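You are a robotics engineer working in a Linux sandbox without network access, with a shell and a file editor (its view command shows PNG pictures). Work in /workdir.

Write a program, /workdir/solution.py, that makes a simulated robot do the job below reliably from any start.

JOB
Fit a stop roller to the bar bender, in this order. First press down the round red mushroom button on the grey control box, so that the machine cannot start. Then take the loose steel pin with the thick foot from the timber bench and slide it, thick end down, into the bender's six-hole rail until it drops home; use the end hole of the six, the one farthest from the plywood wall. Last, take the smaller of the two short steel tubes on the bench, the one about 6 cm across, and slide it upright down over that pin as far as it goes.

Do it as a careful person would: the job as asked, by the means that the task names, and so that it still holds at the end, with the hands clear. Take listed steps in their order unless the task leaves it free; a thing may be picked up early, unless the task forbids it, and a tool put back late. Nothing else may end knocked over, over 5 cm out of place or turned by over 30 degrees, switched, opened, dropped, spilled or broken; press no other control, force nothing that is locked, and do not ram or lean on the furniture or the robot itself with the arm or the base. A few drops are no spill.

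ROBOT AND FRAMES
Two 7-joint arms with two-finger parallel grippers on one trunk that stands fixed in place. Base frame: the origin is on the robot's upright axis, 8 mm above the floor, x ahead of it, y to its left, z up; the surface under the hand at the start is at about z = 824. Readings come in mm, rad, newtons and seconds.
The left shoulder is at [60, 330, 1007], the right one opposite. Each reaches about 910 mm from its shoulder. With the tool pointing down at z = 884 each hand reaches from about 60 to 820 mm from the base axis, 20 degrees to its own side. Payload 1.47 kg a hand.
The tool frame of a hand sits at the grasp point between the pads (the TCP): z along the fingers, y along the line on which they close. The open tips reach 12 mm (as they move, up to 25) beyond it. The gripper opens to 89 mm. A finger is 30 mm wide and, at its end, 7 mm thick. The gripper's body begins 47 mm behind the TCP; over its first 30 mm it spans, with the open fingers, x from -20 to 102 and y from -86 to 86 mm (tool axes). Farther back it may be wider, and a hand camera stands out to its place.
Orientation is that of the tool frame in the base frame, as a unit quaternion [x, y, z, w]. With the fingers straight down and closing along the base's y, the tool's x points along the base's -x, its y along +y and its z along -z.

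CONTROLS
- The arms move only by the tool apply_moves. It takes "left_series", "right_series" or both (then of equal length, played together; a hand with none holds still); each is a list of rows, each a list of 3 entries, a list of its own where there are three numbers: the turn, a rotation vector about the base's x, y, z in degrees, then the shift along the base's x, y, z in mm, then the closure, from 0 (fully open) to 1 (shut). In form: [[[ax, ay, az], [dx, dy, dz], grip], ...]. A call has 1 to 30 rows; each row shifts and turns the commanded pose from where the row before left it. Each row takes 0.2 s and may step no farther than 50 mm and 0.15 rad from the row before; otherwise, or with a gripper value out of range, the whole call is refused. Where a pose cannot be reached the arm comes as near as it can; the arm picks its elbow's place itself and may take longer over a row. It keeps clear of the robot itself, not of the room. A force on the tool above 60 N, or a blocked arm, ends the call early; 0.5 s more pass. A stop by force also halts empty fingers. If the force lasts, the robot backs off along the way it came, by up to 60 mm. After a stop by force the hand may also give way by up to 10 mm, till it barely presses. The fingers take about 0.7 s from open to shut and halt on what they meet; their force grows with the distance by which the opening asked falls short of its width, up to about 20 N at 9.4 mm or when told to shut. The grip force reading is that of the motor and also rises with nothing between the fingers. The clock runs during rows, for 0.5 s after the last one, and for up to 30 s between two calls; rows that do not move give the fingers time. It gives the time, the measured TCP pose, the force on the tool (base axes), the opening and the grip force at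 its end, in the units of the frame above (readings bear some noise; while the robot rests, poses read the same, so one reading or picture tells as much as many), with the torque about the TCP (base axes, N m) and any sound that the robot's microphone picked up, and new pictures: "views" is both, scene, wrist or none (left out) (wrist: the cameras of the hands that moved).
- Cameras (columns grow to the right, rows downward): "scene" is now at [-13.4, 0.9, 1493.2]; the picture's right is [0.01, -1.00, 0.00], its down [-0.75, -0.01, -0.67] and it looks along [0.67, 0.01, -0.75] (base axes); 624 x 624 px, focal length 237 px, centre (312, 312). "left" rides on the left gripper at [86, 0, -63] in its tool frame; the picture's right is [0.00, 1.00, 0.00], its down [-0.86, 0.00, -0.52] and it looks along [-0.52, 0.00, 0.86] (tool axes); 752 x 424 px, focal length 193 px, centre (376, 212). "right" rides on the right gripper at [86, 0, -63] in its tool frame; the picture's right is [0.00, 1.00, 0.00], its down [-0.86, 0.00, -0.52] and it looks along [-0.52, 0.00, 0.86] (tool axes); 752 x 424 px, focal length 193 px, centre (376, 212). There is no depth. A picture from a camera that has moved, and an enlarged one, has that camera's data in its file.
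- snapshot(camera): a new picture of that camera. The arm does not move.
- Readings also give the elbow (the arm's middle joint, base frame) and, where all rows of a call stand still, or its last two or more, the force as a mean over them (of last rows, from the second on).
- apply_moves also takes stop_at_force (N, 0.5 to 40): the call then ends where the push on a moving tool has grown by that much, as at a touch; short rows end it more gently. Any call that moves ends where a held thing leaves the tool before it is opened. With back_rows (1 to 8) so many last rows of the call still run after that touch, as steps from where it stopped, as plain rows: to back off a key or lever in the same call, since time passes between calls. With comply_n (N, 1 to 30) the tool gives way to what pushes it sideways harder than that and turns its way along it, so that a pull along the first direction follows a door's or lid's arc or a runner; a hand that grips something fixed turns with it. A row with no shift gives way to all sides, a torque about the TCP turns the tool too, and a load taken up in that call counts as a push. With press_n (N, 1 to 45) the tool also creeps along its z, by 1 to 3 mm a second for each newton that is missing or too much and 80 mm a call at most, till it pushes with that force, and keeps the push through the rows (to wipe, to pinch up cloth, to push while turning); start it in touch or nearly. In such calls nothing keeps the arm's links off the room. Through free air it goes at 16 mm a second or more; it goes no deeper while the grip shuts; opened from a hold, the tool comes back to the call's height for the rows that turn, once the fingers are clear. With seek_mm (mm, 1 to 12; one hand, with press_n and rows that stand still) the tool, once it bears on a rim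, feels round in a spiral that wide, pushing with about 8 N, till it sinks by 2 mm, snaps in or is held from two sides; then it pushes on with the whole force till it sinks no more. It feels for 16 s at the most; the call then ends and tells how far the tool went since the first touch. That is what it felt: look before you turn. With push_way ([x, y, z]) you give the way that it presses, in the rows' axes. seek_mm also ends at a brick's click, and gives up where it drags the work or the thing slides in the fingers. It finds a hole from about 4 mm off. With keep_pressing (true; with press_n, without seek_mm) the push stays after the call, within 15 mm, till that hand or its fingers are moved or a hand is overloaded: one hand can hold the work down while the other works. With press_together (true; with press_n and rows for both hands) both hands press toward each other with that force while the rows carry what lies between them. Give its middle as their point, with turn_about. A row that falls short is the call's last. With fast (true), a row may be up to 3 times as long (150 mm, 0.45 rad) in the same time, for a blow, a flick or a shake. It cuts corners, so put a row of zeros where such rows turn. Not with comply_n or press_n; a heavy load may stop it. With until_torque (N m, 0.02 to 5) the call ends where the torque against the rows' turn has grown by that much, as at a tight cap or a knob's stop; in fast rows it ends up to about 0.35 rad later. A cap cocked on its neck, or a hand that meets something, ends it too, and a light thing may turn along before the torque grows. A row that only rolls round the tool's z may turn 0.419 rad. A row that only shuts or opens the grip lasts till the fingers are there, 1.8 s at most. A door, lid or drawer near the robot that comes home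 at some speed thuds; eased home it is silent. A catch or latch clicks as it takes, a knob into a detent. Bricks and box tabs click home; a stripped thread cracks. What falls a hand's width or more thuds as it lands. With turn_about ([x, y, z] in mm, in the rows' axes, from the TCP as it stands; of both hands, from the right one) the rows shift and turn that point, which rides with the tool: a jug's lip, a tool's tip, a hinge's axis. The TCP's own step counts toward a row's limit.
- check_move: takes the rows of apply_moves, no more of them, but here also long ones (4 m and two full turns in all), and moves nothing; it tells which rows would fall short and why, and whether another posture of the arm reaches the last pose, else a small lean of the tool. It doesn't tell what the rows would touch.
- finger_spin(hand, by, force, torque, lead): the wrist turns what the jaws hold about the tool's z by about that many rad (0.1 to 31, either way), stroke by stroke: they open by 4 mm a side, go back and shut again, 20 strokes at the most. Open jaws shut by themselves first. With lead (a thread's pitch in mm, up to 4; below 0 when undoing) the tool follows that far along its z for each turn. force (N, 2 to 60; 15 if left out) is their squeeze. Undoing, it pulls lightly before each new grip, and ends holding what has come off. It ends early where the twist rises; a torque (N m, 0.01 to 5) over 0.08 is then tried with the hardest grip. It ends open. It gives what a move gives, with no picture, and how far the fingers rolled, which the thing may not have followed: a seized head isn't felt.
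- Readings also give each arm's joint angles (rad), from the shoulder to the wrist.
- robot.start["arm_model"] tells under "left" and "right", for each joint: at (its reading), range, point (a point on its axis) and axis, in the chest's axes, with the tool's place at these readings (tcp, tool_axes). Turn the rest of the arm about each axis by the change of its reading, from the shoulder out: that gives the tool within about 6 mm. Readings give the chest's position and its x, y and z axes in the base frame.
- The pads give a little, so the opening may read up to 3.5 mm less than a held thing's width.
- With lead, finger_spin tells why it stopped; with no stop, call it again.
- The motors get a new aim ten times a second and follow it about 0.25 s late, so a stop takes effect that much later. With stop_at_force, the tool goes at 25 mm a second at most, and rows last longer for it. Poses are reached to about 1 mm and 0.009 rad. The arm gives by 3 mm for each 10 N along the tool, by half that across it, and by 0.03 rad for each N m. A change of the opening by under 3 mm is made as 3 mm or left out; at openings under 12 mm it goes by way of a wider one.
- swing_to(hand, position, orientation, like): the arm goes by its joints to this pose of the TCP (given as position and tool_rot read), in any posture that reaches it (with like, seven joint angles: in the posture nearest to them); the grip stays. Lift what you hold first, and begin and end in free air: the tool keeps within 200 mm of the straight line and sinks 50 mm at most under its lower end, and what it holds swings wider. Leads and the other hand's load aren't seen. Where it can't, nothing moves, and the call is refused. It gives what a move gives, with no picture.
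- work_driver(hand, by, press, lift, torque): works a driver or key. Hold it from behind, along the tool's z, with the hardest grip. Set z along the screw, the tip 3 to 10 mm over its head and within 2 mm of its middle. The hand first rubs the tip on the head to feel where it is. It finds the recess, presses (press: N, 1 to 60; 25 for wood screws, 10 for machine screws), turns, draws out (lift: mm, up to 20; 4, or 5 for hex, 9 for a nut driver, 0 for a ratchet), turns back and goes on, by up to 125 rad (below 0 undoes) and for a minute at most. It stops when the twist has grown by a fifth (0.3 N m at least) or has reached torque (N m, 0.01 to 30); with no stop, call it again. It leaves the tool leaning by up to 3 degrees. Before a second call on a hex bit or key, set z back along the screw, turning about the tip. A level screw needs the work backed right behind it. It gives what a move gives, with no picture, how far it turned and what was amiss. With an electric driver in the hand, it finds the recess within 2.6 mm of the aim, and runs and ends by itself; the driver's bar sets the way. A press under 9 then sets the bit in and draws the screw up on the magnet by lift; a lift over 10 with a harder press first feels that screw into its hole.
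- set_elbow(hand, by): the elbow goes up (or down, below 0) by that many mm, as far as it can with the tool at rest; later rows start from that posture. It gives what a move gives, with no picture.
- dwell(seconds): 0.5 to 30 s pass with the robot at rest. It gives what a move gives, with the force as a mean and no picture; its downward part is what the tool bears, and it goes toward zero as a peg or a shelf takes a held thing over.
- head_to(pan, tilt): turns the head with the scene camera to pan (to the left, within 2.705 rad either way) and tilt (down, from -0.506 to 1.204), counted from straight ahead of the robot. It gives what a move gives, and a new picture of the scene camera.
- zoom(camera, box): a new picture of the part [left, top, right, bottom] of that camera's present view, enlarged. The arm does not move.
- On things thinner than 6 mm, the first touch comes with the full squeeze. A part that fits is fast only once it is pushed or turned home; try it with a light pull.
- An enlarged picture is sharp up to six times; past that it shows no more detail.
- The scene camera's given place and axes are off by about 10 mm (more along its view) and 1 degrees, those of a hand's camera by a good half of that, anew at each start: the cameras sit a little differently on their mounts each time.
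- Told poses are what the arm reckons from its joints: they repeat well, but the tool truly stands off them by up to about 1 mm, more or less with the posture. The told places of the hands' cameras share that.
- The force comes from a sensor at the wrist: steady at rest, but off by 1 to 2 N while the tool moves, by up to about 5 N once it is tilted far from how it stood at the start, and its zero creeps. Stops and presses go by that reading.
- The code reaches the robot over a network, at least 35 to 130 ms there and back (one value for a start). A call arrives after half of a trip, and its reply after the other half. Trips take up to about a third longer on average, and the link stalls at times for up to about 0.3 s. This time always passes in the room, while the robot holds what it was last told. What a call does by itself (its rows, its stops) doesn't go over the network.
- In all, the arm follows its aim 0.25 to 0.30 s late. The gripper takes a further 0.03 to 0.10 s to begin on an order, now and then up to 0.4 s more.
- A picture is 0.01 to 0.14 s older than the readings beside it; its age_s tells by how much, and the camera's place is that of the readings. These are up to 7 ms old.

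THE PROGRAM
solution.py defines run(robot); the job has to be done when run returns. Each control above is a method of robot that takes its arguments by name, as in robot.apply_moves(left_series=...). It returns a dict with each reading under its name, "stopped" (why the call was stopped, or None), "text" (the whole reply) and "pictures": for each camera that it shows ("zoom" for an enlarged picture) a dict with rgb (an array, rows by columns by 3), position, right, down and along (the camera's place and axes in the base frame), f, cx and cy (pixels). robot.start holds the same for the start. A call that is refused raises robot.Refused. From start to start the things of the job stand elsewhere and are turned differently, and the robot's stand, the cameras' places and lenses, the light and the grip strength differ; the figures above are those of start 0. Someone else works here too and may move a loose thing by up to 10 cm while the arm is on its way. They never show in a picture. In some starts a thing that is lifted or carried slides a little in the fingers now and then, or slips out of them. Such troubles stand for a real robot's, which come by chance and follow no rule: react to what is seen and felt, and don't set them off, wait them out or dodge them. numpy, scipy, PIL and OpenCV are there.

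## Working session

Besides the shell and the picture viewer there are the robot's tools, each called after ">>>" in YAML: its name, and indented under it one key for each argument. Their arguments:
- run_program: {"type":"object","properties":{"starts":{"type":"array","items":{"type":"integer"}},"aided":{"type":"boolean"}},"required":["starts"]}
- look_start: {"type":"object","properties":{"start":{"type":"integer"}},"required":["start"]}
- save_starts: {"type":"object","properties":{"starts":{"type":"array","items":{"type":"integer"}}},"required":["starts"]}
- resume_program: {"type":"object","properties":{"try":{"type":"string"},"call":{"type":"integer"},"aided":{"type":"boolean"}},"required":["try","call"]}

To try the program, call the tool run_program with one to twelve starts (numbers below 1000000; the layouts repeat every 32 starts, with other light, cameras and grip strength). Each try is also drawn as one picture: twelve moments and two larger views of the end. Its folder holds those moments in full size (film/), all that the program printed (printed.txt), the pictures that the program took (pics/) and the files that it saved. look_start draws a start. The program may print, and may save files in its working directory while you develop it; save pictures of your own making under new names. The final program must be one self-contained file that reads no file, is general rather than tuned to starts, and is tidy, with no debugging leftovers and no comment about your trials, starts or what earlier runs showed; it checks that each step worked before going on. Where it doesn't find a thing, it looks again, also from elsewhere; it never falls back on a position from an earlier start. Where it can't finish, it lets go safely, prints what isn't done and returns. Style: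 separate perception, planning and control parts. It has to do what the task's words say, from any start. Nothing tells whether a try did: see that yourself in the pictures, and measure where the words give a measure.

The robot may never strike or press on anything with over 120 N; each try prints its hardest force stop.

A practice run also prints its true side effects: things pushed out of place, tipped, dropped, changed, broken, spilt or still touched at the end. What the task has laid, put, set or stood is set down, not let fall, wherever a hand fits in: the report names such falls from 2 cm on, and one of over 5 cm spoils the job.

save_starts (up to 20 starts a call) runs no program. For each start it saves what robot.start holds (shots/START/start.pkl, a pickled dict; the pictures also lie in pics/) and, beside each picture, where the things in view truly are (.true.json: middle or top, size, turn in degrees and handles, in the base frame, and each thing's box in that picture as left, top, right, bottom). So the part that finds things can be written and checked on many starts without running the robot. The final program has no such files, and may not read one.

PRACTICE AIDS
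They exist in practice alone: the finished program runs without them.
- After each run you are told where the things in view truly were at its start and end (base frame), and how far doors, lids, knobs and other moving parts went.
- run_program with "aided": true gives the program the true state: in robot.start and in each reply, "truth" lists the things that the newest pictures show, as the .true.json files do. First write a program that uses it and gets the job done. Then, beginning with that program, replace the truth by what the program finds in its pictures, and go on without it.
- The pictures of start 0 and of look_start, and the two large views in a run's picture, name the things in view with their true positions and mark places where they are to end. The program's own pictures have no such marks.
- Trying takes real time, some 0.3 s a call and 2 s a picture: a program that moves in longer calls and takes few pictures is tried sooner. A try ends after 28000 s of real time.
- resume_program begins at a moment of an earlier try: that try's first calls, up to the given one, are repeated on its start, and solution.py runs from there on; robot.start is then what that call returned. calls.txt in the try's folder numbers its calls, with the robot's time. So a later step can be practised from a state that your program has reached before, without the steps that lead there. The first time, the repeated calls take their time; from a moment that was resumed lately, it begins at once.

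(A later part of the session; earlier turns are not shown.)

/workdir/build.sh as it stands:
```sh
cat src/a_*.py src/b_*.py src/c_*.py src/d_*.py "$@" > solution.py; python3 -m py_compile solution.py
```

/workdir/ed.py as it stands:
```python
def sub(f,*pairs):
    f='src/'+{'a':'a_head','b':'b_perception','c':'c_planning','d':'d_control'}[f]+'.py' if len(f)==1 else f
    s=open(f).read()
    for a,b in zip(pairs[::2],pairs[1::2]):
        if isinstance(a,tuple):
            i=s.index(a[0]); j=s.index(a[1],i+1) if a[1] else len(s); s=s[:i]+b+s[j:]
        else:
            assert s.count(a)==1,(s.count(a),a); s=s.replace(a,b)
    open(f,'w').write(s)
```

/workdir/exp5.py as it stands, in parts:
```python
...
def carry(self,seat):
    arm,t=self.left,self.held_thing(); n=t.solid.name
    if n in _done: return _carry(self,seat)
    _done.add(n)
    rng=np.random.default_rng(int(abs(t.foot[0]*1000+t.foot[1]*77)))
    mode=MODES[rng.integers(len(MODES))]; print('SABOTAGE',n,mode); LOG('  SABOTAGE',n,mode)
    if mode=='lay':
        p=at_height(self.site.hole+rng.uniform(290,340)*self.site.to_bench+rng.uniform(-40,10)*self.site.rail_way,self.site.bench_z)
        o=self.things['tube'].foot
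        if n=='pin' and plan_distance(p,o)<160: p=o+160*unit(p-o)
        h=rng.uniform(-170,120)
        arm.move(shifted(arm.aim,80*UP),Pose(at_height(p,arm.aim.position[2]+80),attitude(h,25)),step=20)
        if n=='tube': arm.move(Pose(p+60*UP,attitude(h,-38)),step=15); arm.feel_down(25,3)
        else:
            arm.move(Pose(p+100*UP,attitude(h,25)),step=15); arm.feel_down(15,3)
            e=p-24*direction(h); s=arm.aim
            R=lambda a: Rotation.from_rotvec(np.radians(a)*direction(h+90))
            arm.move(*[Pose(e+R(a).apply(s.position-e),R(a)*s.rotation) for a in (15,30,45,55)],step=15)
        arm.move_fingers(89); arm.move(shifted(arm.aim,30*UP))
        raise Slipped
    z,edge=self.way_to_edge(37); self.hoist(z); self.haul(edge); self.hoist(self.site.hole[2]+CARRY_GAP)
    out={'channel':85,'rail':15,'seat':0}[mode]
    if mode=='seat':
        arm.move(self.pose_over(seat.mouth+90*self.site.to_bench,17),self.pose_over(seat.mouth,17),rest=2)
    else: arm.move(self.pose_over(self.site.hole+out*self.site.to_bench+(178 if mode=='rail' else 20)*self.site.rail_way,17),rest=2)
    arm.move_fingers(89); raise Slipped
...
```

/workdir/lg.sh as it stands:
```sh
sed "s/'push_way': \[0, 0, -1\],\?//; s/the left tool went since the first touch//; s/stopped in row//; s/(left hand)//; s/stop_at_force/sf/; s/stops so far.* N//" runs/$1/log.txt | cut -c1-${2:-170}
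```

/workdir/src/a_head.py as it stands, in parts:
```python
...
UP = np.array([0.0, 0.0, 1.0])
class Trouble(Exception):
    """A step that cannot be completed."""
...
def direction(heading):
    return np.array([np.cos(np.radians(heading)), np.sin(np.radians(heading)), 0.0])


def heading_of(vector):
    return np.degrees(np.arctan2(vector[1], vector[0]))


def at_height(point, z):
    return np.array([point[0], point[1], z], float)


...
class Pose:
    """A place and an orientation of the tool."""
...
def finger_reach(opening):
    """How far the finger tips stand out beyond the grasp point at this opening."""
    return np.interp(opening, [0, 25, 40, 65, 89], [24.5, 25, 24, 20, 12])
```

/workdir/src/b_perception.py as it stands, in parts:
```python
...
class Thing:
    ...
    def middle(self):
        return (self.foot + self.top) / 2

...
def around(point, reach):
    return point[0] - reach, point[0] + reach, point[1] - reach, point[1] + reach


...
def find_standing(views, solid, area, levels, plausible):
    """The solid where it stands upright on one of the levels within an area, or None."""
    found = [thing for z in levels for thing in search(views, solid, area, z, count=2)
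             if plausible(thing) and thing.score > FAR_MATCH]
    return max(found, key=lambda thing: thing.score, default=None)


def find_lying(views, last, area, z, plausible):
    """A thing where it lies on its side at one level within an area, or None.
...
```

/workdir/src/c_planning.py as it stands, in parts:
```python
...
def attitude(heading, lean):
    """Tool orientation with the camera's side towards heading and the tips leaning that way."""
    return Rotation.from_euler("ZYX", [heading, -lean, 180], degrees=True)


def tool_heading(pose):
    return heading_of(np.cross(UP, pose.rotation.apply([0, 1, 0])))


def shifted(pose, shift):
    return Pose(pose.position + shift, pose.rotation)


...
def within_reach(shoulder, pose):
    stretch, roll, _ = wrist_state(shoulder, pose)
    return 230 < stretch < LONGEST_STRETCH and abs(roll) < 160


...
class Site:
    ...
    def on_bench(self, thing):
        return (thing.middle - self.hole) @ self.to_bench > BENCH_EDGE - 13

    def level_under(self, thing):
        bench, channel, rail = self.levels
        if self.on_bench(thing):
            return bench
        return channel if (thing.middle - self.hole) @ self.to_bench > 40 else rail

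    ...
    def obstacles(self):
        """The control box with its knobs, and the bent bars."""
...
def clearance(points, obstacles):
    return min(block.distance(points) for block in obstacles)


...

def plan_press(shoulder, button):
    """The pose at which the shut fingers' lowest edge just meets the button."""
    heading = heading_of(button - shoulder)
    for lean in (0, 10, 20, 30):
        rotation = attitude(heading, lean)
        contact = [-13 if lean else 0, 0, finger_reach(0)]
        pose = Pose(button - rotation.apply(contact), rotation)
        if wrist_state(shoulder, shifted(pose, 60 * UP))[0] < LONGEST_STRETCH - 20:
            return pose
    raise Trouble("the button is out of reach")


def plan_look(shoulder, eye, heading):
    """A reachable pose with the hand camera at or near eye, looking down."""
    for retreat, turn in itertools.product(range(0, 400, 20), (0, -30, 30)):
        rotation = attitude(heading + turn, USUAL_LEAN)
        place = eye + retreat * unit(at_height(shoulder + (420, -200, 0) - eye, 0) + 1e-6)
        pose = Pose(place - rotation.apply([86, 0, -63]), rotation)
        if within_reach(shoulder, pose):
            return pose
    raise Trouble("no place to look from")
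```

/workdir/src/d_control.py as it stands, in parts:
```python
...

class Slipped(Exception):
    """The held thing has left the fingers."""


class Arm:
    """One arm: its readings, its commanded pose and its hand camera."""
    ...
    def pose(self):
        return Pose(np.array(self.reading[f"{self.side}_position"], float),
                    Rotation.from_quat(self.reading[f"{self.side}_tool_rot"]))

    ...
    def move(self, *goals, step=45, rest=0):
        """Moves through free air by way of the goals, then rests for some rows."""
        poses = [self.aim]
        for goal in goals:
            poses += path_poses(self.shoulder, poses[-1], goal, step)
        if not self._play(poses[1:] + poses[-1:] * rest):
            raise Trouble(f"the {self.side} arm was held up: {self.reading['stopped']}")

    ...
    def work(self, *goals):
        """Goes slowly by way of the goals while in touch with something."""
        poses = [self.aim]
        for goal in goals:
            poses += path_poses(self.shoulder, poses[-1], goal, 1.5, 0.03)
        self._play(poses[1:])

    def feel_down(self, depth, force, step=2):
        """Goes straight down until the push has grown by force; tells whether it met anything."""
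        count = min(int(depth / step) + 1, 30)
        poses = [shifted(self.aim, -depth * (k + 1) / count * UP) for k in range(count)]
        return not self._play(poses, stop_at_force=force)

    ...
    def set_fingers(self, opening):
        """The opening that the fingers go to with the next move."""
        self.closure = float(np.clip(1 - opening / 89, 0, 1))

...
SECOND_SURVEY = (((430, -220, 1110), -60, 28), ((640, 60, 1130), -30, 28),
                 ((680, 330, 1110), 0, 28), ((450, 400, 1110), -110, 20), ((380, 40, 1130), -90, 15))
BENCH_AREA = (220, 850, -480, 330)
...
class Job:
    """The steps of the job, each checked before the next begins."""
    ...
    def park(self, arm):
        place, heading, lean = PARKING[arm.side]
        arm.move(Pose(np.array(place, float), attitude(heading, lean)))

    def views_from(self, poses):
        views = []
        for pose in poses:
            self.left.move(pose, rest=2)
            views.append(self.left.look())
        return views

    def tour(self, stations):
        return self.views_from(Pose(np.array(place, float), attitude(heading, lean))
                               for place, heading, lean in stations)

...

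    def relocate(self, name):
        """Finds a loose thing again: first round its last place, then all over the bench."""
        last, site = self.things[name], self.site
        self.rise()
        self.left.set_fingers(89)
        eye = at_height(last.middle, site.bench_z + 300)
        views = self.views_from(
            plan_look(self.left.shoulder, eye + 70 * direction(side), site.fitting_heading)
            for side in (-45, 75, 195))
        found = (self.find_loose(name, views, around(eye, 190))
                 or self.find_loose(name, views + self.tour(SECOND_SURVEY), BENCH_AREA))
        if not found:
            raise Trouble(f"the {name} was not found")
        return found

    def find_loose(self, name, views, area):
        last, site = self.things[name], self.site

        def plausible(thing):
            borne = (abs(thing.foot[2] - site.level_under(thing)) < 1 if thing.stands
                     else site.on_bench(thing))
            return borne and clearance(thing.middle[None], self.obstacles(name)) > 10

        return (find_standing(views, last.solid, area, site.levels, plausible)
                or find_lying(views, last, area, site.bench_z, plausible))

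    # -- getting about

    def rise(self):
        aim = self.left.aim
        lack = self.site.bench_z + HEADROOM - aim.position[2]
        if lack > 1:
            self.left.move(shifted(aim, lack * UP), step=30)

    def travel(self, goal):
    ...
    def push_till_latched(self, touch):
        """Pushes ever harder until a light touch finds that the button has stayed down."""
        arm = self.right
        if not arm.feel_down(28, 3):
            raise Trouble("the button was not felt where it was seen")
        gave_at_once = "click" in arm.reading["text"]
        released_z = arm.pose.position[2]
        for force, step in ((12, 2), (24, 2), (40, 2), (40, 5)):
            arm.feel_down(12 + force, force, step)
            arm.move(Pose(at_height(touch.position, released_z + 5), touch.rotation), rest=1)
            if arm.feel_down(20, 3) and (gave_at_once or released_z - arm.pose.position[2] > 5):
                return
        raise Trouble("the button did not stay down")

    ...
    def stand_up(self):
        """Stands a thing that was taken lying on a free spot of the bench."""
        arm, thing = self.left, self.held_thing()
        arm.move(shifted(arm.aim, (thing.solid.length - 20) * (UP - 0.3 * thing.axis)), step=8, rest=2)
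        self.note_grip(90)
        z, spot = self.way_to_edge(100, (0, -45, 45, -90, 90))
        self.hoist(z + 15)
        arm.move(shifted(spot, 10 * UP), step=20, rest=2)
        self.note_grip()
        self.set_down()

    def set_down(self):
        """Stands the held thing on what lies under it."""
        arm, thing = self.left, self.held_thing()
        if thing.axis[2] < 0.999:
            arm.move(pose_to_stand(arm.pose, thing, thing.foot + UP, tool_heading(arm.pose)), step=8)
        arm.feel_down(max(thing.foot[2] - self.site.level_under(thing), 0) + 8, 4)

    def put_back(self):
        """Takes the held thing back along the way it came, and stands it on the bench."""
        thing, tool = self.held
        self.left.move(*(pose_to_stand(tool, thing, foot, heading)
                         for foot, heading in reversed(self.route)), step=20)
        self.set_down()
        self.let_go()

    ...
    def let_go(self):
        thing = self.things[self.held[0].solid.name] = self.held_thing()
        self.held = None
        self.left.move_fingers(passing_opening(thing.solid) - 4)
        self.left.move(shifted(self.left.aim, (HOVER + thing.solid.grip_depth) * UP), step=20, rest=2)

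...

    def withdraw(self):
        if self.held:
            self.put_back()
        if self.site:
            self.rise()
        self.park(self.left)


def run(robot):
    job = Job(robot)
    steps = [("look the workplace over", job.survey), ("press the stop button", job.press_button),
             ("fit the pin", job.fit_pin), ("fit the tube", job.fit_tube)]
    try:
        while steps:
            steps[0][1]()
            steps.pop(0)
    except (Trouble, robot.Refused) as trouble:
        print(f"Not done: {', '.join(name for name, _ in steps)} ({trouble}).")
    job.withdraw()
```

>>> run_program:
  starts: [75,76,77,79]
  aided: true

```text
start 75: the program ran to its end; ended at 234 s after 113 calls; force stops 1, the hardest at 85 N; side effects: bush tipped; bush was dropped, not set down; picture: runs/025_start75/film.png
truly, at the start (base frame, mm): emergency stop middle [749.0, -254.0, 936.0], slid to 0.0 (shut 0.0, open 8.0); spare stop pin middle [659.0, 147.0, 886.0], turned -108.0 degrees; first pin rail hole top [541.0, 388.0, 794.0], turned 3.0 degrees; small roller bush middle [621.0, 32.0, 855.0], turned 35.0 degrees
truly, at the end (base frame, mm): emergency stop middle [749.0, -254.0, 928.0], slid to 8.0 (shut 0.0, open 8.0); spare stop pin middle [540.0, 388.0, 854.0], turned -110.0 degrees; first pin rail hole top [541.0, 388.0, 794.0], turned 3.0 degrees; small roller bush middle [627.0, 294.0, 810.0], turned 100.0 degrees
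truly, parts that move: emergency stop slides from 0 (shut) to 8 (open) mm: 0 at the start, 0 to 8 on the way, 8 at the end; mains isolator turns from 0 (shut) to 90 (open) degrees: 0 at the start, 0 to 0 on the way, 0 at the end; return key slides from 0 (shut) to 5 (open) mm: -0 at the start, -0 to -0 on the way, -0 at the end; bend angle dial turns from 0 (shut) to 100 (open) degrees: 50 at the start, 50 to 50 on the way, 50 at the end; large open stirrup leg turns from 0 (shut) to 50 (open) degrees: 0 at the start, 0 to 0 on the way, 0 at the end; large open stirrup leg turns from 0 (shut) to 50 (open) degrees: 0 at the start, 0 to 0 on the way, 0 at the end; rusty large open stirrup leg turns from 0 (shut) to 50 (open) degrees: 0 at the start, 0 to 0 on the way, 0 at the end; large open stirrup leg turns from 0 (shut) to 50 (open) degrees: -0 at the start, -0 to -0 on the way, -0 at the end
SABOTAGE pin rail
The pin slipped out of the fingers; looking for it.
The pin is home, 50 mm down.
SABOTAGE tube channel
The tube slipped out of the fingers; looking for it.
Not done: fit the tube (the tube is out of reach).

start 76: the program ran to its end; ended at 286 s after 142 calls; force stops 0; side effects: none; picture: runs/025_start76/film.png
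truly, at the start (base frame, mm): emergency stop middle [640.0, -365.0, 952.0], slid to 0.0 (shut 0.0, open 8.0); spare stop pin middle [372.0, -33.0, 902.0], turned -54.0 degrees; first pin rail hole top [541.0, 303.0, 810.0], turned -7.0 degrees; small roller bush middle [483.0, -235.0, 869.0], turned -8.0 degrees; thin straight rod middle [505.0, -743.0, 845.0], turned -7.0 degrees
truly, at the end (base frame, mm): emergency stop middle [640.0, -365.0, 944.0], slid to 8.0 (shut 0.0, open 8.0); spare stop pin middle [540.0, 302.0, 870.0], turned -39.0 degrees; first pin rail hole top [541.0, 303.0, 810.0], turned -7.0 degrees; small roller bush middle [541.0, 301.0, 895.0], turned -28.0 degrees; tape measure middle [563.0, -507.0, 873.0], turned 13.0 degrees; thin straight rod middle [505.0, -743.0, 845.0], turned -7.0 degrees; large open stirrup leg middle [429.0, 494.0, 901.0], turned to 0.0 degrees (shut 0.0, open 50.0); return key middle [575.0, -358.0, 934.0], slid to -0.0 (shut 0.0, open 5.0); rusty thin straight rod middle [539.0, -753.0, 845.0], turned -7.0 degrees; large open stirrup leg middle [429.0, 495.0, 889.0], turned to 0.0 degrees (shut 0.0, open 50.0); rusty large open stirrup leg middle [429.0, 493.0, 877.0], turned to 0.0 degrees (shut 0.0, open 50.0); large open stirrup leg middle [429.0, 496.0, 865.0], turned to -0.0 degrees (shut 0.0, open 50.0); thin straight rod middle [573.0, -763.0, 845.0], turned -7.0 degrees; thin feed roller middle [722.0, 135.0, 839.0], turned to 0.0 degrees (shut 0.0, open 360.0); marker pen middle [635.0, -576.0, 851.0], turned 61.0 degrees
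truly, parts that move: emergency stop slides from 0 (shut) to 8 (open) mm: 0 at the start, 0 to 8 on the way, 8 at the end; return key slides from 0 (shut) to 5 (open) mm: -0 at the start, -0 to -0 on the way, -0 at the end; mains isolator turns from 0 (shut) to 90 (open) degrees: 0 at the start, 0 to 0 on the way, 0 at the end; bend angle dial turns from 0 (shut) to 100 (open) degrees: 50 at the start, 50 to 50 on the way, 50 at the end; large open stirrup leg turns from 0 (shut) to 50 (open) degrees: 0 at the start, 0 to 0 on the way, 0 at the end; large open stirrup leg turns from 0 (shut) to 50 (open) degrees: 0 at the start, 0 to 0 on the way, 0 at the end; rusty large open stirrup leg turns from 0 (shut) to 50 (open) degrees: 0 at the start, 0 to 0 on the way, 0 at the end; large open stirrup leg turns from 0 (shut) to 50 (open) degrees: -0 at the start, -0 to -0 on the way, -0 at the end
SABOTAGE pin channel
The pin slipped out of the fingers; looking for it.
The pin is home, 50 mm down.
SABOTAGE tube lay
The tube slipped out of the fingers; looking for it.
The tube lies on its side; standing it up.
The tube is home, 61 mm down.

start 77: the program ran to its end; ended at 206 s after 75 calls; force stops 0; side effects: none; picture: runs/025_start77/film.png
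truly, at the start (base frame, mm): emergency stop middle [764.0, -254.0, 941.0], slid to 0.0 (shut 0.0, open 8.0); spare stop pin middle [551.0, -59.0, 891.0], turned 69.0 degrees; first pin rail hole top [522.0, 376.0, 799.0], turned 6.0 degrees; small roller bush middle [426.0, -100.0, 861.0], turned 138.0 degrees
truly, at the end (base frame, mm): emergency stop middle [764.0, -254.0, 933.0], slid to 8.0 (shut 0.0, open 8.0); spare stop pin middle [517.0, 391.0, 897.0], turned 72.0 degrees; first pin rail hole top [522.0, 376.0, 799.0], turned 6.0 degrees; small roller bush middle [426.0, -100.0, 861.0], turned 138.0 degrees
truly, parts that move: emergency stop slides from 0 (shut) to 8 (open) mm: 0 at the start, 0 to 8 on the way, 8 at the end; mains isolator turns from 0 (shut) to 90 (open) degrees: 0 at the start, 0 to 0 on the way, 0 at the end; return key slides from 0 (shut) to 5 (open) mm: -0 at the start, -0 to -0 on the way, -0 at the end; bend angle dial turns from 0 (shut) to 100 (open) degrees: 50 at the start, 50 to 50 on the way, 50 at the end; large open stirrup leg turns from 0 (shut) to 50 (open) degrees: 0 at the start, 0 to 0 on the way, 0 at the end; large open stirrup leg turns from 0 (shut) to 50 (open) degrees: 0 at the start, 0 to 0 on the way, 0 at the end; rusty large open stirrup leg turns from 0 (shut) to 50 (open) degrees: 0 at the start, 0 to 0 on the way, 0 at the end; large open stirrup leg turns from 0 (shut) to 50 (open) degrees: -0 at the start, -0 to -0 on the way, -0 at the end
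SABOTAGE pin seat
The pin slipped out of the fingers; looking for it.
Not done: fit the pin, fit the tube (the pin was not found).

start 79: the program ran to its end; ended at 246 s after 119 calls; force stops 0; side effects: none; picture: runs/025_start79/film.png
truly, at the start (base frame, mm): emergency stop middle [683.0, -280.0, 949.0], slid to 0.0 (shut 0.0, open 8.0); spare stop pin middle [559.0, -64.0, 899.0], turned -120.0 degrees; first pin rail hole top [516.0, 374.0, 807.0], turned -1.0 degrees; small roller bush middle [362.0, -67.0, 866.0], turned -167.0 degrees; return key middle [618.0, -279.0, 931.0], slid to -0.0 (shut 0.0, open 5.0); bend angle dial middle [685.0, -190.0, 936.0], turned to 50.0 degrees (shut 0.0, open 100.0); mains isolator middle [686.0, -100.0, 936.0], turned to 0.0 degrees (shut 0.0, open 90.0)
truly, at the end (base frame, mm): emergency stop middle [683.0, -280.0, 941.0], slid to 8.0 (shut 0.0, open 8.0); spare stop pin middle [516.0, 373.0, 867.0], turned -120.0 degrees; first pin rail hole top [516.0, 374.0, 807.0], turned -1.0 degrees; small roller bush middle [516.0, 373.0, 892.0], turned -163.0 degrees; thin straight rod middle [589.0, -670.0, 842.0], turned -1.0 degrees; mains isolator middle [686.0, -100.0, 936.0], turned to 0.0 degrees (shut 0.0, open 90.0); thin feed roller middle [714.0, 226.0, 836.0], turned to 0.0 degrees (shut 0.0, open 360.0)
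truly, parts that move: emergency stop slides from 0 (shut) to 8 (open) mm: 0 at the start, 0 to 8 on the way, 8 at the end; return key slides from 0 (shut) to 5 (open) mm: -0 at the start, -0 to -0 on the way, -0 at the end; bend angle dial turns from 0 (shut) to 100 (open) degrees: 50 at the start, 50 to 50 on the way, 50 at the end; mains isolator turns from 0 (shut) to 90 (open) degrees: 0 at the start, 0 to 0 on the way, 0 at the end; large open stirrup leg turns from 0 (shut) to 50 (open) degrees: -0 at the start, -0 to -0 on the way, -0 at the end; large open stirrup leg turns from 0 (shut) to 50 (open) degrees: 0 at the start, 0 to 0 on the way, 0 at the end; rusty large open stirrup leg turns from 0 (shut) to 50 (open) degrees: 0 at the start, 0 to 0 on the way, 0 at the end; large open stirrup leg turns from 0 (shut) to 50 (open) degrees: -0 at the start, -0 to -0 on the way, -0 at the end
SABOTAGE pin channel
The pin slipped out of the fingers; looking for it.
The pin is home, 50 mm down.
SABOTAGE tube rail
The tube slipped out of the fingers; looking for it.
The tube is home, 62 mm down.
```

```bash
cd /workdir && sh lg.sh 025_start75 200 | sed 's/top\[[^]]*\]//; s/\.0,/,/g; s/\.0\]/]/g; s/ \+/ /g' > t.txt; grep -n -B3 -A1 "exceed\|over 60\|above 60\|overload" t.txt | head -20; grep -n "stopped\|85" runs/025_start75/calls.txt | head -5; awk '/SABOTAGE tube/{p=1} p{print}' t.txt | cut -c1-140 | sed -n '9,40p'
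```

```text
85:85 166.1 s apply_moves
96:96 185.7 s apply_moves
97:97 185.8 s zoom
89 175.7 l [581.3, 176.3, 899.9] F [0.3, -0.3, -8] w 62.0 
90 zoom pin[540, 388, 854]t0 bush[581, 175, 890]t0
 = track_in_hand <tube foot[581.8 176.1 860.2] ax[ 0 0 100] D62.3 s0.43>
91 178.3 l [564.3, 306.1, 900.9] F [0.1, -0.6, -7.5] w 62.0 
92 179.9 l [564.3, 306, 900.8] F [0, -0.6, 0] w 88.8 heard: thud 
93 181.3 l [564.3, 306, 900.8] F [0.2, -0.5, 0] w 82.8 
94 183.3 l [564.6, 306.1, 970.1] F [0.2, -0.3, 0.1] w 82.8 
 = let_go None
95 184.3 l [564.7, 305.9, 1000.4] F [0, -0.5, 0.1] w 82.8 
96 185.7 l [575.5, 290.4, 1032] F [0.2, -0.2, 0.3] w 88.8 
97 zoom pin[540, 388, 854]t0 bush[627, 294, 810]t90
98 187.6 l [544, 407.8, 1032.6] F [0.2, -0.5, 0] w 88.8 
99 zoom pin[540, 388, 854]t0 bush[627, 294, 810]t90
100 189.5 l [458.3, 322.1, 1032.6] F [0.4, -0.2, 0.3] w 88.8 
101 zoom pin[540, 388, 854]t0 bush[627, 294, 810]t90
 = find_standing None
 = find_lying <tube foot[669.3 126.8 856.6] ax[-100 1 0] D62.3 s0.43>
 = relocate <tube foot[669.3 126.8 856.6] ax[-100 1 0] D62.3 s0.43>
 = plan_grasp <pose [635. 127.1 857.5] h179 l-25> <tube foot[669.3 126.8 856.6] ax[-100 1 0] D62.3 s0.43>
102 207.2 l [634.1, 126.4, 1000.5] F [-0.1, -0.4, 0.1] w 88.8 
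103 208.8 l [634.1, 127.1, 926.9] F [-0.2, -0.6, 0.5] w 88.8 
104 zoom pin[540, 388, 854]t0 bush[627, 294, 810]t90
 = confirm None
 = grasp False
105 210.4 l [634.4, 126.7, 1000.9] F [0.1, -0.3, 0.5] w 88.8 
106 217.0 l [650.4, 112.6, 1032.6] F [0.1, -0.2, 0.2] w 88.8 
107 218.0 l [650.1, 111.5, 1032.5] F [0.1, -0.6, 0.2] w 88.8 
108 zoom pin[540, 388, 854]t0 bush[627, 294, 810]t90
109 219.9 l [618.7, 228.7, 1031.7] F [0.2, -0.3, 0.1] w 88.8 
110 zoom pin[540, 388, 854]t0 bush[627, 294, 810]t90
111 221.8 l [533, 143, 1032.7] F [0.1, -0.4, 0.1] w 88.8 
112 zoom pin[540, 388, 854]t0 bush[627, 294, 810]t90
```

```bash
cd /workdir && grep -n "force on\|blocked\| N" runs/025_start75/log.txt | cut -c1-330 | head; sed -n 19,30p t.txt | cut -c1-150
```

```text
27:23 63.5 r {'stop_at_force': 40} [754.4, -251.8, 966.5] F [-0.6, -0.1, 1.2] w 0.0 heard: click stops so far: 1, the hardest at 85 N stopped in row 19 (right hand): the force on the tool passed its limit at 85 N (the readings are from after the stop); the commanded pose is now the measured one
28:24 64.5 r  [753.3, -252.2, 977.9] F [0.3, 0.1, -0.4] w 0.0 stops so far: 1, the hardest at 85 N
29:25 66.9 r {'stop_at_force': 3} [753.6, -251.9, 966.7] F [0.2, 0.0, 0.5] w 0.0 stops so far: 1, the hardest at 85 N stopped in row 9 (right hand): touch
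30:26 68.6 r  [753.0, -252.4, 1035.7] F [0.1, 0.1, -0.3] w 0.0 stops so far: 1, the hardest at 85 N
31:27 72.6 r  [329.6, -600.6, 1178.9] F [0.3, 0.0, 0.0] w 0.0 stops so far: 1, the hardest at 85 N
32:  = press_button None
33:28 76.0 l  [581.7, 433.9, 968.2] F [-0.3, -0.2, 0.1] w 88.8 stops so far: 1, the hardest at 85 N
35:30 77.5 l  [541.5, 389.5, 968.5] F [0.2, -0.5, 0.3] w 88.8 stops so far: 1, the hardest at 85 N
38:32 78.9 l  [541.1, 389.9, 1000.4] F [-0.5, -1.0, 0.0] w 64.0 stops so far: 1, the hardest at 85 N
39:33 81.7 l  [660.1, 148.0, 995.8] F [0.0, -0.3, 0.2] w 64.0 stops so far: 1, the hardest at 85 N
15 45.7 r [753.8, -252.3, 986.2] F [0.1, 0, -0.4] w 0.0
16 48.2 r {'sf': 3} [753.7, -252.2, 974.5] F [0.4, 0, 0.4] w 0.0 10 (right hand): touch
17 50.3 r {'sf': 12} [753.8, -252.1, 974.5] F [-0.4, -0.2, 1] w 0.0 8 (right hand): touch
18 51.3 r [753.5, -251, 978.7] F [0.2, -0.1, -0.3] w 0.0
19 53.1 r {'sf': 3} [753.7, -251.5, 974.6] F [0.2, -0.1, 0.4] w 0.0 6 (right hand): touch
20 56.5 r {'sf': 24} [753.9, -251.5, 974.5] F [-0.3, 0, 1.9] w 0.0 14 (right hand): touch
21 57.5 r [752.7, -251.5, 978.5] F [0, -0.1, -0.3] w 0.0
22 59.2 r {'sf': 3} [752.4, -252.2, 974.5] F [0.2, -0.1, 0.4] w 0.0 6 (right hand): touch
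23 63.5 r {'sf': 40} [754.4, -251.8, 966.5] F [-0.6, -0.1, 1.2] w 0.0 heard: click (the readings are from after the stop); the commanded pose is now t
24 64.5 r [753.3, -252.2, 977.9] F [0.3, 0.1, -0.4] w 0.0 
25 66.9 r {'sf': 3} [753.6, -251.9, 966.7] F [0.2, 0, 0.5] w 0.0 9 (right hand): touch
26 68.6 r [753, -252.4, 1035.7] F [0.1, 0.1, -0.3] w 0.0 
```

```bash
cd /workdir && grep "find_controls\|plan_press" runs/025_start75/log.txt; cat > exp6.py <<'E'

def run(robot):
    robot.start.setdefault('arm_model',{s:{'point':[[60,330*g,0]]} for s,g in (('left',1),('right',-1))})
    arm=Arm(robot,'right'); arm.closure=1
    t=arm.pose; button=t.position+t.rotation.apply([-13,0,24.5])
    rot=attitude(tool_heading(t),LEAN); touch=Pose(button-rot.apply([-13,0,24.5]),rot)
    arm.move(shifted(t,20*UP),shifted(touch,20*UP),shifted(touch,8*UP),rest=2)
    for f in FORCES:
        arm.feel_down(min(12+f,59),f,2); print(f,arm.pose.position,[l[:75] for l in arm.reading['text'].split('\n') if l.startswith(('stop','heard'))])
        if 'click' in arm.reading['text']: break
        arm.move(shifted(touch,5*UP),rest=1)
    arm.move(shifted(touch,25*UP),rest=1)
LEAN=50; FORCES=(3,26,29,32,35,38,40)
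E
sh build.sh devwrap.py exp6.py
```

```text
  = find_controls [ 749.6 -252.3  947.4] [-0.1  1.   0. ]
  = plan_press <pose [ 753.4 -251.9  974.9] h6 l20>
```

>>> resume_program:
  try: "025_start75"
  call: 22

```text
start 75: the program ran to its end; ended at 86 s after 11 calls; force stops 0; side effects: none; picture: runs/026_start75/film.png
truly, at the start (base frame, mm): emergency stop middle [749.0, -254.0, 936.0], slid to 0.0 (shut 0.0, open 8.0); spare stop pin middle [659.0, 147.0, 886.0], turned -108.0 degrees; first pin rail hole top [541.0, 388.0, 794.0], turned 3.0 degrees; small roller bush middle [621.0, 32.0, 855.0], turned 35.0 degrees
truly, at the end (base frame, mm): emergency stop middle [749.0, -254.0, 928.0], slid to 8.0 (shut 0.0, open 8.0); spare stop pin middle [659.0, 147.0, 886.0], turned -108.0 degrees; small roller bush middle [621.0, 32.0, 855.0], turned 35.0 degrees; return key middle [684.0, -257.0, 918.0], slid to -0.0 (shut 0.0, open 5.0); bend angle dial middle [745.0, -164.0, 923.0], turned to 50.0 degrees (shut 0.0, open 100.0); mains isolator middle [740.0, -74.0, 923.0], turned to 0.0 degrees (shut 0.0, open 90.0); tape measure middle [697.0, -407.0, 858.0], turned 23.0 degrees; thick straight bar inner bend middle [900.0, -255.0, 831.0], turned to 0.0 degrees (shut 0.0, open 50.0); thick straight bar middle bend middle [901.0, -276.0, 831.0], turned to 0.0 degrees (shut 0.0, open 50.0); thick straight bar outer bend middle [902.0, -297.0, 831.0], turned to 0.0 degrees (shut 0.0, open 50.0); thick straight bar inner bend middle [939.0, -245.0, 831.0], turned to 0.0 degrees (shut 0.0, open 50.0); thick straight bar middle bend middle [940.0, -266.0, 831.0], turned to 0.0 degrees (shut 0.0, open 50.0); thick straight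 bar middle [893.0, -120.0, 831.0], turned 3.0 degrees; thick straight bar outer bend middle [941.0, -287.0, 831.0], turned to 0.0 degrees (shut 0.0, open 50.0); marker pen middle [780.0, -462.0, 835.0], turned 71.0 degrees; folding rule middle [855.0, -458.0, 844.0], turned 93.0 degrees
truly, parts that move: emergency stop slides from 0 (shut) to 8 (open) mm: 0 at the start, 0 to 8 on the way, 8 at the end; mains isolator turns from 0 (shut) to 90 (open) degrees: 0 at the start, 0 to 0 on the way, 0 at the end; return key slides from 0 (shut) to 5 (open) mm: -0 at the start, -0 to -0 on the way, -0 at the end; bend angle dial turns from 0 (shut) to 100 (open) degrees: 50 at the start, 50 to 50 on the way, 50 at the end; large open stirrup leg turns from 0 (shut) to 50 (open) degrees: 0 at the start, 0 to 0 on the way, 0 at the end; large open stirrup leg turns from 0 (shut) to 50 (open) degrees: 0 at the start, 0 to 0 on the way, 0 at the end; rusty large open stirrup leg turns from 0 (shut) to 50 (open) degrees: 0 at the start, 0 to 0 on the way, 0 at the end; large open stirrup leg turns from 0 (shut) to 50 (open) degrees: -0 at the start, -0 to -0 on the way, -0 at the end
3 [ 739.2 -253.4  973.8] ['stopped in row 7 (right hand): the force on the tool changed by as much as ']
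26 [ 738.4 -253.6  973.3] ['stopped in row 17 (right hand): the force on the tool changed by as much as']
29 [ 739.3 -253.1  973.3] ['stopped in row 17 (right hand): the force on the tool changed by as much as']
32 [ 739.3 -253.8  973.2] ['stopped in row 20 (right hand): the force on the tool changed by as much as']
35 [ 740.3 -253.6  965.3] ['heard: click', 'stopped in row 20 (right hand): the force on the tool changed by as much as']
```

```bash
cd /workdir && sed -i 's/^LEAN=.*/LEAN=45; FORCES=(40,)/' exp6.py; sh build.sh devwrap.py exp6.py
```

```text
(no output)
```

>>> resume_program:
  try: "025_start75"
  call: 22

```text
start 75: the program ran to its end; ended at 69 s after 3 calls; force stops 0; side effects: none; picture: runs/027_start75/film.png
truly, at the start (base frame, mm): emergency stop middle [749.0, -254.0, 936.0], slid to 0.0 (shut 0.0, open 8.0); spare stop pin middle [659.0, 147.0, 886.0], turned -108.0 degrees; first pin rail hole top [541.0, 388.0, 794.0], turned 3.0 degrees; small roller bush middle [621.0, 32.0, 855.0], turned 35.0 degrees
truly, at the end (base frame, mm): emergency stop middle [749.0, -254.0, 928.0], slid to 8.0 (shut 0.0, open 8.0); spare stop pin middle [659.0, 147.0, 886.0], turned -108.0 degrees; small roller bush middle [621.0, 32.0, 855.0], turned 35.0 degrees; return key middle [684.0, -257.0, 918.0], slid to -0.0 (shut 0.0, open 5.0); bend angle dial middle [745.0, -164.0, 923.0], turned to 50.0 degrees (shut 0.0, open 100.0); mains isolator middle [740.0, -74.0, 923.0], turned to 0.0 degrees (shut 0.0, open 90.0); tape measure middle [697.0, -407.0, 858.0], turned 23.0 degrees; thick straight bar inner bend middle [900.0, -255.0, 831.0], turned to 0.0 degrees (shut 0.0, open 50.0); thick straight bar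 middle bend middle [901.0, -276.0, 831.0], turned to 0.0 degrees (shut 0.0, open 50.0); thick straight bar outer bend middle [902.0, -297.0, 831.0], turned to 0.0 degrees (shut 0.0, open 50.0); thick straight bar inner bend middle [939.0, -245.0, 831.0], turned to 0.0 degrees (shut 0.0, open 50.0); thick straight bar middle bend middle [940.0, -266.0, 831.0], turned to 0.0 degrees (shut 0.0, open 50.0); thick straight bar middle [893.0, -120.0, 831.0], turned 3.0 degrees; thick straight bar outer bend middle [941.0, -287.0, 831.0], turned to 0.0 degrees (shut 0.0, open 50.0); marker pen middle [780.0, -462.0, 835.0], turned 71.0 degrees; folding rule middle [855.0, -458.0, 844.0], turned 93.0 degrees
truly, parts that move: emergency stop slides from 0 (shut) to 8 (open) mm: 0 at the start, 0 to 8 on the way, 8 at the end; return key slides from 0 (shut) to 5 (open) mm: -0 at the start, -0 to -0 on the way, -0 at the end; bend angle dial turns from 0 (shut) to 100 (open) degrees: 50 at the start, 50 to 50 on the way, 50 at the end; mains isolator turns from 0 (shut) to 90 (open) degrees: 0 at the start, 0 to 0 on the way, 0 at the end; thick straight bar inner bend turns from 0 (shut) to 50 (open) degrees: 0 at the start, 0 to 0 on the way, 0 at the end; thick straight bar middle bend turns from 0 (shut) to 50 (open) degrees: 0 at the start, 0 to 0 on the way, 0 at the end; thick straight bar outer bend turns from 0 (shut) to 50 (open) degrees: 0 at the start, 0 to 0 on the way, 0 at the end; thick straight bar inner bend turns from 0 (shut) to 50 (open) degrees: 0 at the start, 0 to 0 on the way, 0 at the end
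40 [ 743.  -253.   966.1] ['heard: click', 'stopped in row 27 (right hand): the force on the tool changed by as much as']
```

```bash
cd /workdir && grep -c "out of reach" runs/019_*/log.txt runs/021_*/log.txt runs/025_*/log.txt | grep -v ":0"; grep -h -B1 "out of reach" runs/019_*/log.txt runs/021_*/log.txt runs/025_*/log.txt | cut -c1-260 | head -12; python3 - <<'E'
from ed import sub
sub('c',('def plan_press','def plan_look'),
'''def plan_press(shoulder, button):
    """The pose at which the shut fingers' lowest edge just meets the button.

    The hand leans well over, so that the wrist cushions the button's snap.
    """
    rotation = attitude(heading_of(button - shoulder), 45)
    pose = Pose(button - rotation.apply([-13, 0, finger_reach(0)]), rotation)
    if not within_reach(shoulder, pose):
        raise Trouble("the button is out of reach")
    return pose


''')
sub('d',"arm.feel_down(12 + force, force, step)","arm.feel_down(14 + 1.4 * force, force, step)",
"class Slipped(Exception):","class Slipped(Trouble):",
('    def relocate(self','    # -- getting about'),
'''    def relocate(self, name):
        """Finds a loose thing again: first round its last place, then all over the bench."""
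        last, site = self.things[name], self.site

        def plausible(thing):
            borne = (abs(thing.foot[2] - site.level_under(thing)) < 1 if thing.stands
                     else site.on_bench(thing))
            return borne and clearance(thing.middle[None], self.obstacles(name)) > 10

        self.rise()
        self.left.set_fingers(89)
        eye = at_height(last.middle, site.bench_z + 300)
        views = self.views_from(
            plan_look(self.left.shoulder, eye + 70 * direction(side), site.fitting_heading)
            for side in (-45, 75, 195))
        found = find_standing(views, last.solid, around(eye, 180), site.levels, plausible)
        if not found:
            views += self.tour(SECOND_SURVEY)
            found = (find_standing(views, last.solid, BENCH_AREA, [site.bench_z], plausible)
                     or find_lying(views, last, around(eye, 220), site.bench_z, plausible)
                     or find_lying(views, last, BENCH_AREA, site.bench_z, plausible))
        if not found:
            raise Trouble(f"the {name} was not found where it can be taken")
        return found

''',
('    def withdraw',None),
'''    def withdraw(self):
        """Puts back what is still held and takes the hand clear of the work."""
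        try:
            if self.held:
                self.put_back()
        finally:
            if self.held:
                self.let_go()
            if self.site:
                self.rise()
            self.park(self.left)


def run(robot):
    job = Job(robot)
    steps = [("look the workplace over", job.survey), ("press the stop button", job.press_button),
             ("fit the pin", job.fit_pin), ("fit the tube", job.fit_tube)]
    try:
        while steps:
            steps[0][1]()
            steps.pop(0)
    except (Trouble, robot.Refused) as trouble:
        print(f"Not done: {', '.join(name for name, _ in steps)} ({trouble}).")
    try:
        job.withdraw()
    except (Trouble, robot.Refused) as trouble:
        print(f"The hand did not withdraw as planned ({trouble}).")
''',
'''        self.set_down()
        self.let_go()
''','''        self.set_down()
''',
'''                raise Slipped
            if stopped:''','''                raise Slipped(stopped)
            if stopped:''',
'''            raise Slipped
        seen''','''            raise Slipped(f"the {thing.solid.name} has left the fingers")
        seen''')
E
sed -i "s/^MODES=.*/MODES=['lay']/" exp5.py; sh build.sh devwrap.py exp5.py
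```

```text
(no output)
```

>>> run_program:
  starts: [45,43,100,101]
  aided: true

```text
start 45: the program ran to its end; ended at 158 s after 59 calls; force stops 1, the hardest at 60 N; side effects: none; picture: runs/028_start45/film.png
truly, at the start (base frame, mm): emergency stop middle [764.0, -254.0, 941.0], slid to 0.0 (shut 0.0, open 8.0); spare stop pin middle [551.0, -59.0, 891.0], turned 69.0 degrees; first pin rail hole top [522.0, 376.0, 799.0], turned 6.0 degrees; small roller bush middle [426.0, -100.0, 861.0], turned 138.0 degrees
truly, at the end (base frame, mm): emergency stop middle [764.0, -254.0, 933.0], slid to 8.0 (shut 0.0, open 8.0); spare stop pin middle [597.0, 32.0, 855.0], turned 72.0 degrees; first pin rail hole top [522.0, 376.0, 799.0], turned 6.0 degrees; small roller bush middle [426.0, -100.0, 861.0], turned 138.0 degrees
truly, parts that move: emergency stop slides from 0 (shut) to 8 (open) mm: 0 at the start, 0 to 8 on the way, 8 at the end; mains isolator turns from 0 (shut) to 90 (open) degrees: 0 at the start, 0 to 0 on the way, 0 at the end; return key slides from 0 (shut) to 5 (open) mm: -0 at the start, -0 to -0 on the way, -0 at the end; bend angle dial turns from 0 (shut) to 100 (open) degrees: 50 at the start, 50 to 50 on the way, 50 at the end; large open stirrup leg turns from 0 (shut) to 50 (open) degrees: 0 at the start, 0 to 0 on the way, 0 at the end; large open stirrup leg turns from 0 (shut) to 50 (open) degrees: 0 at the start, 0 to 0 on the way, 0 at the end; rusty large open stirrup leg turns from 0 (shut) to 50 (open) degrees: 0 at the start, 0 to 0 on the way, 0 at the end; large open stirrup leg turns from 0 (shut) to 50 (open) degrees: -0 at the start, -0 to -0 on the way, -0 at the end
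SABOTAGE pin lay
The pin slipped out of the fingers; looking for it.
Not done: fit the pin, fit the tube (the pin is out of reach).

start 43: the program ran to its end; ended at 329 s after 141 calls; force stops 0; side effects: bush tipped; picture: runs/028_start43/film.png
truly, at the start (base frame, mm): emergency stop middle [749.0, -254.0, 936.0], slid to 0.0 (shut 0.0, open 8.0); spare stop pin middle [659.0, 147.0, 886.0], turned -108.0 degrees; first pin rail hole top [541.0, 388.0, 794.0], turned 3.0 degrees; small roller bush middle [621.0, 32.0, 855.0], turned 35.0 degrees
truly, at the end (base frame, mm): emergency stop middle [749.0, -254.0, 928.0], slid to 8.0 (shut 0.0, open 8.0); spare stop pin middle [542.0, 388.0, 854.0], turned -108.0 degrees; first pin rail hole top [541.0, 388.0, 794.0], turned 3.0 degrees; small roller bush middle [571.0, 61.0, 857.0], turned 72.0 degrees
truly, parts that move: emergency stop slides from 0 (shut) to 8 (open) mm: 0 at the start, 0 to 8 on the way, 8 at the end; mains isolator turns from 0 (shut) to 90 (open) degrees: 0 at the start, 0 to 0 on the way, 0 at the end; return key slides from 0 (shut) to 5 (open) mm: -0 at the start, -0 to -0 on the way, -0 at the end; bend angle dial turns from 0 (shut) to 100 (open) degrees: 50 at the start, 50 to 50 on the way, 50 at the end; large open stirrup leg turns from 0 (shut) to 50 (open) degrees: 0 at the start, 0 to 0 on the way, 0 at the end; large open stirrup leg turns from 0 (shut) to 50 (open) degrees: 0 at the start, 0 to 0 on the way, 0 at the end; rusty large open stirrup leg turns from 0 (shut) to 50 (open) degrees: 0 at the start, 0 to 0 on the way, 0 at the end; large open stirrup leg turns from 0 (shut) to 50 (open) degrees: -0 at the start, -0 to -0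 on the way, -0 at the end
SABOTAGE pin lay
The pin slipped out of the fingers; looking for it.
The pin lies on its side; standing it up.
The pin is home, 50 mm down.
SABOTAGE tube lay
The tube slipped out of the fingers; looking for it.
Not done: fit the tube (the tube is out of reach).

start 100: the program ran to its end; ended at 110 s after 43 calls; force stops 0; side effects: none; picture: runs/028_start100/film.png
truly, at the start (base frame, mm): emergency stop middle [770.0, -291.0, 950.0], slid to 0.0 (shut 0.0, open 8.0); spare stop pin middle [658.0, -7.0, 900.0], turned -55.0 degrees; first pin rail hole top [529.0, 340.0, 808.0], turned 6.0 degrees; small roller bush middle [426.0, -148.0, 867.0], turned -104.0 degrees
truly, at the end (base frame, mm): emergency stop middle [770.0, -291.0, 942.0], slid to 8.0 (shut 0.0, open 8.0); spare stop pin middle [576.0, 21.0, 864.0], turned 130.0 degrees; first pin rail hole top [529.0, 340.0, 808.0], turned 6.0 degrees; small roller bush middle [426.0, -148.0, 867.0], turned -104.0 degrees; large open stirrup leg middle [379.0, 503.0, 900.0], turned to 0.0 degrees (shut 0.0, open 50.0); large open stirrup leg middle [379.0, 504.0, 888.0], turned to 0.0 degrees (shut 0.0, open 50.0); rusty large open stirrup leg middle [380.0, 502.0, 876.0], turned to 0.0 degrees (shut 0.0, open 50.0); large open stirrup leg middle [379.0, 505.0, 864.0], turned to -0.0 degrees (shut 0.0, open 50.0)
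truly, parts that move: emergency stop slides from 0 (shut) to 8 (open) mm: 0 at the start, 0 to 8 on the way, 8 at the end; mains isolator turns from 0 (shut) to 90 (open) degrees: 0 at the start, 0 to 0 on the way, 0 at the end; bend angle dial turns from 0 (shut) to 100 (open) degrees: 50 at the start, 50 to 50 on the way, 50 at the end; return key slides from 0 (shut) to 5 (open) mm: -0 at the start, -0 to -0 on the way, -0 at the end; large open stirrup leg turns from 0 (shut) to 50 (open) degrees: 0 at the start, 0 to 0 on the way, 0 at the end; large open stirrup leg turns from 0 (shut) to 50 (open) degrees: 0 at the start, 0 to 0 on the way, 0 at the end; rusty large open stirrup leg turns from 0 (shut) to 50 (open) degrees: 0 at the start, 0 to 0 on the way, 0 at the end; large open stirrup leg turns from 0 (shut) to 50 (open) degrees: -0 at the start, -0 to -0 on the way, -0 at the end
SABOTAGE pin lay
Not done: fit the pin, fit the tube (the left arm was held up: stopped in row 11 (left hand): the arm was blocked; the commanded pose is now the measured one).

start 101: the program ran to its end; ended at 105 s after 43 calls; force stops 1, the hardest at 62 N; side effects: none; picture: runs/028_start101/film.png
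truly, at the start (base frame, mm): emergency stop middle [727.0, -289.0, 936.0], slid to 0.0 (shut 0.0, open 8.0); spare stop pin middle [679.0, 10.0, 886.0], turned 121.0 degrees; first pin rail hole top [512.0, 350.0, 794.0], turned 4.0 degrees; small roller bush middle [442.0, -113.0, 853.0], turned -69.0 degrees
truly, at the end (base frame, mm): emergency stop middle [727.0, -289.0, 928.0], slid to 8.0 (shut 0.0, open 8.0); spare stop pin middle [481.0, 15.0, 849.0], turned 130.0 degrees; first pin rail hole top [512.0, 350.0, 794.0], turned 4.0 degrees; small roller bush middle [442.0, -113.0, 853.0], turned -69.0 degrees; large open stirrup leg middle [368.0, 519.0, 885.0], turned to 0.0 degrees (shut 0.0, open 50.0)
truly, parts that move: emergency stop slides from 0 (shut) to 8 (open) mm: 0 at the start, 0 to 8 on the way, 8 at the end; mains isolator turns from 0 (shut) to 90 (open) degrees: 0 at the start, 0 to 0 on the way, 0 at the end; bend angle dial turns from 0 (shut) to 100 (open) degrees: 50 at the start, 50 to 50 on the way, 50 at the end; return key slides from 0 (shut) to 5 (open) mm: -0 at the start, -0 to -0 on the way, -0 at the end; large open stirrup leg turns from 0 (shut) to 50 (open) degrees: 0 at the start, 0 to 0 on the way, 0 at the end; large open stirrup leg turns from 0 (shut) to 50 (open) degrees: 0 at the start, 0 to 0 on the way, 0 at the end; rusty large open stirrup leg turns from 0 (shut) to 50 (open) degrees: 0 at the start, 0 to 0 on the way, 0 at the end; large open stirrup leg turns from 0 (shut) to 50 (open) degrees: -0 at the start, -0 to -0 on the way, -0 at the end
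SABOTAGE pin lay
Not done: fit the pin, fit the tube (the left arm was held up: stopped in row 11 (left hand): the force on the tool passed its limit at 62 N (the readings are from after the stop); the commanded pose is now the measured one).
```

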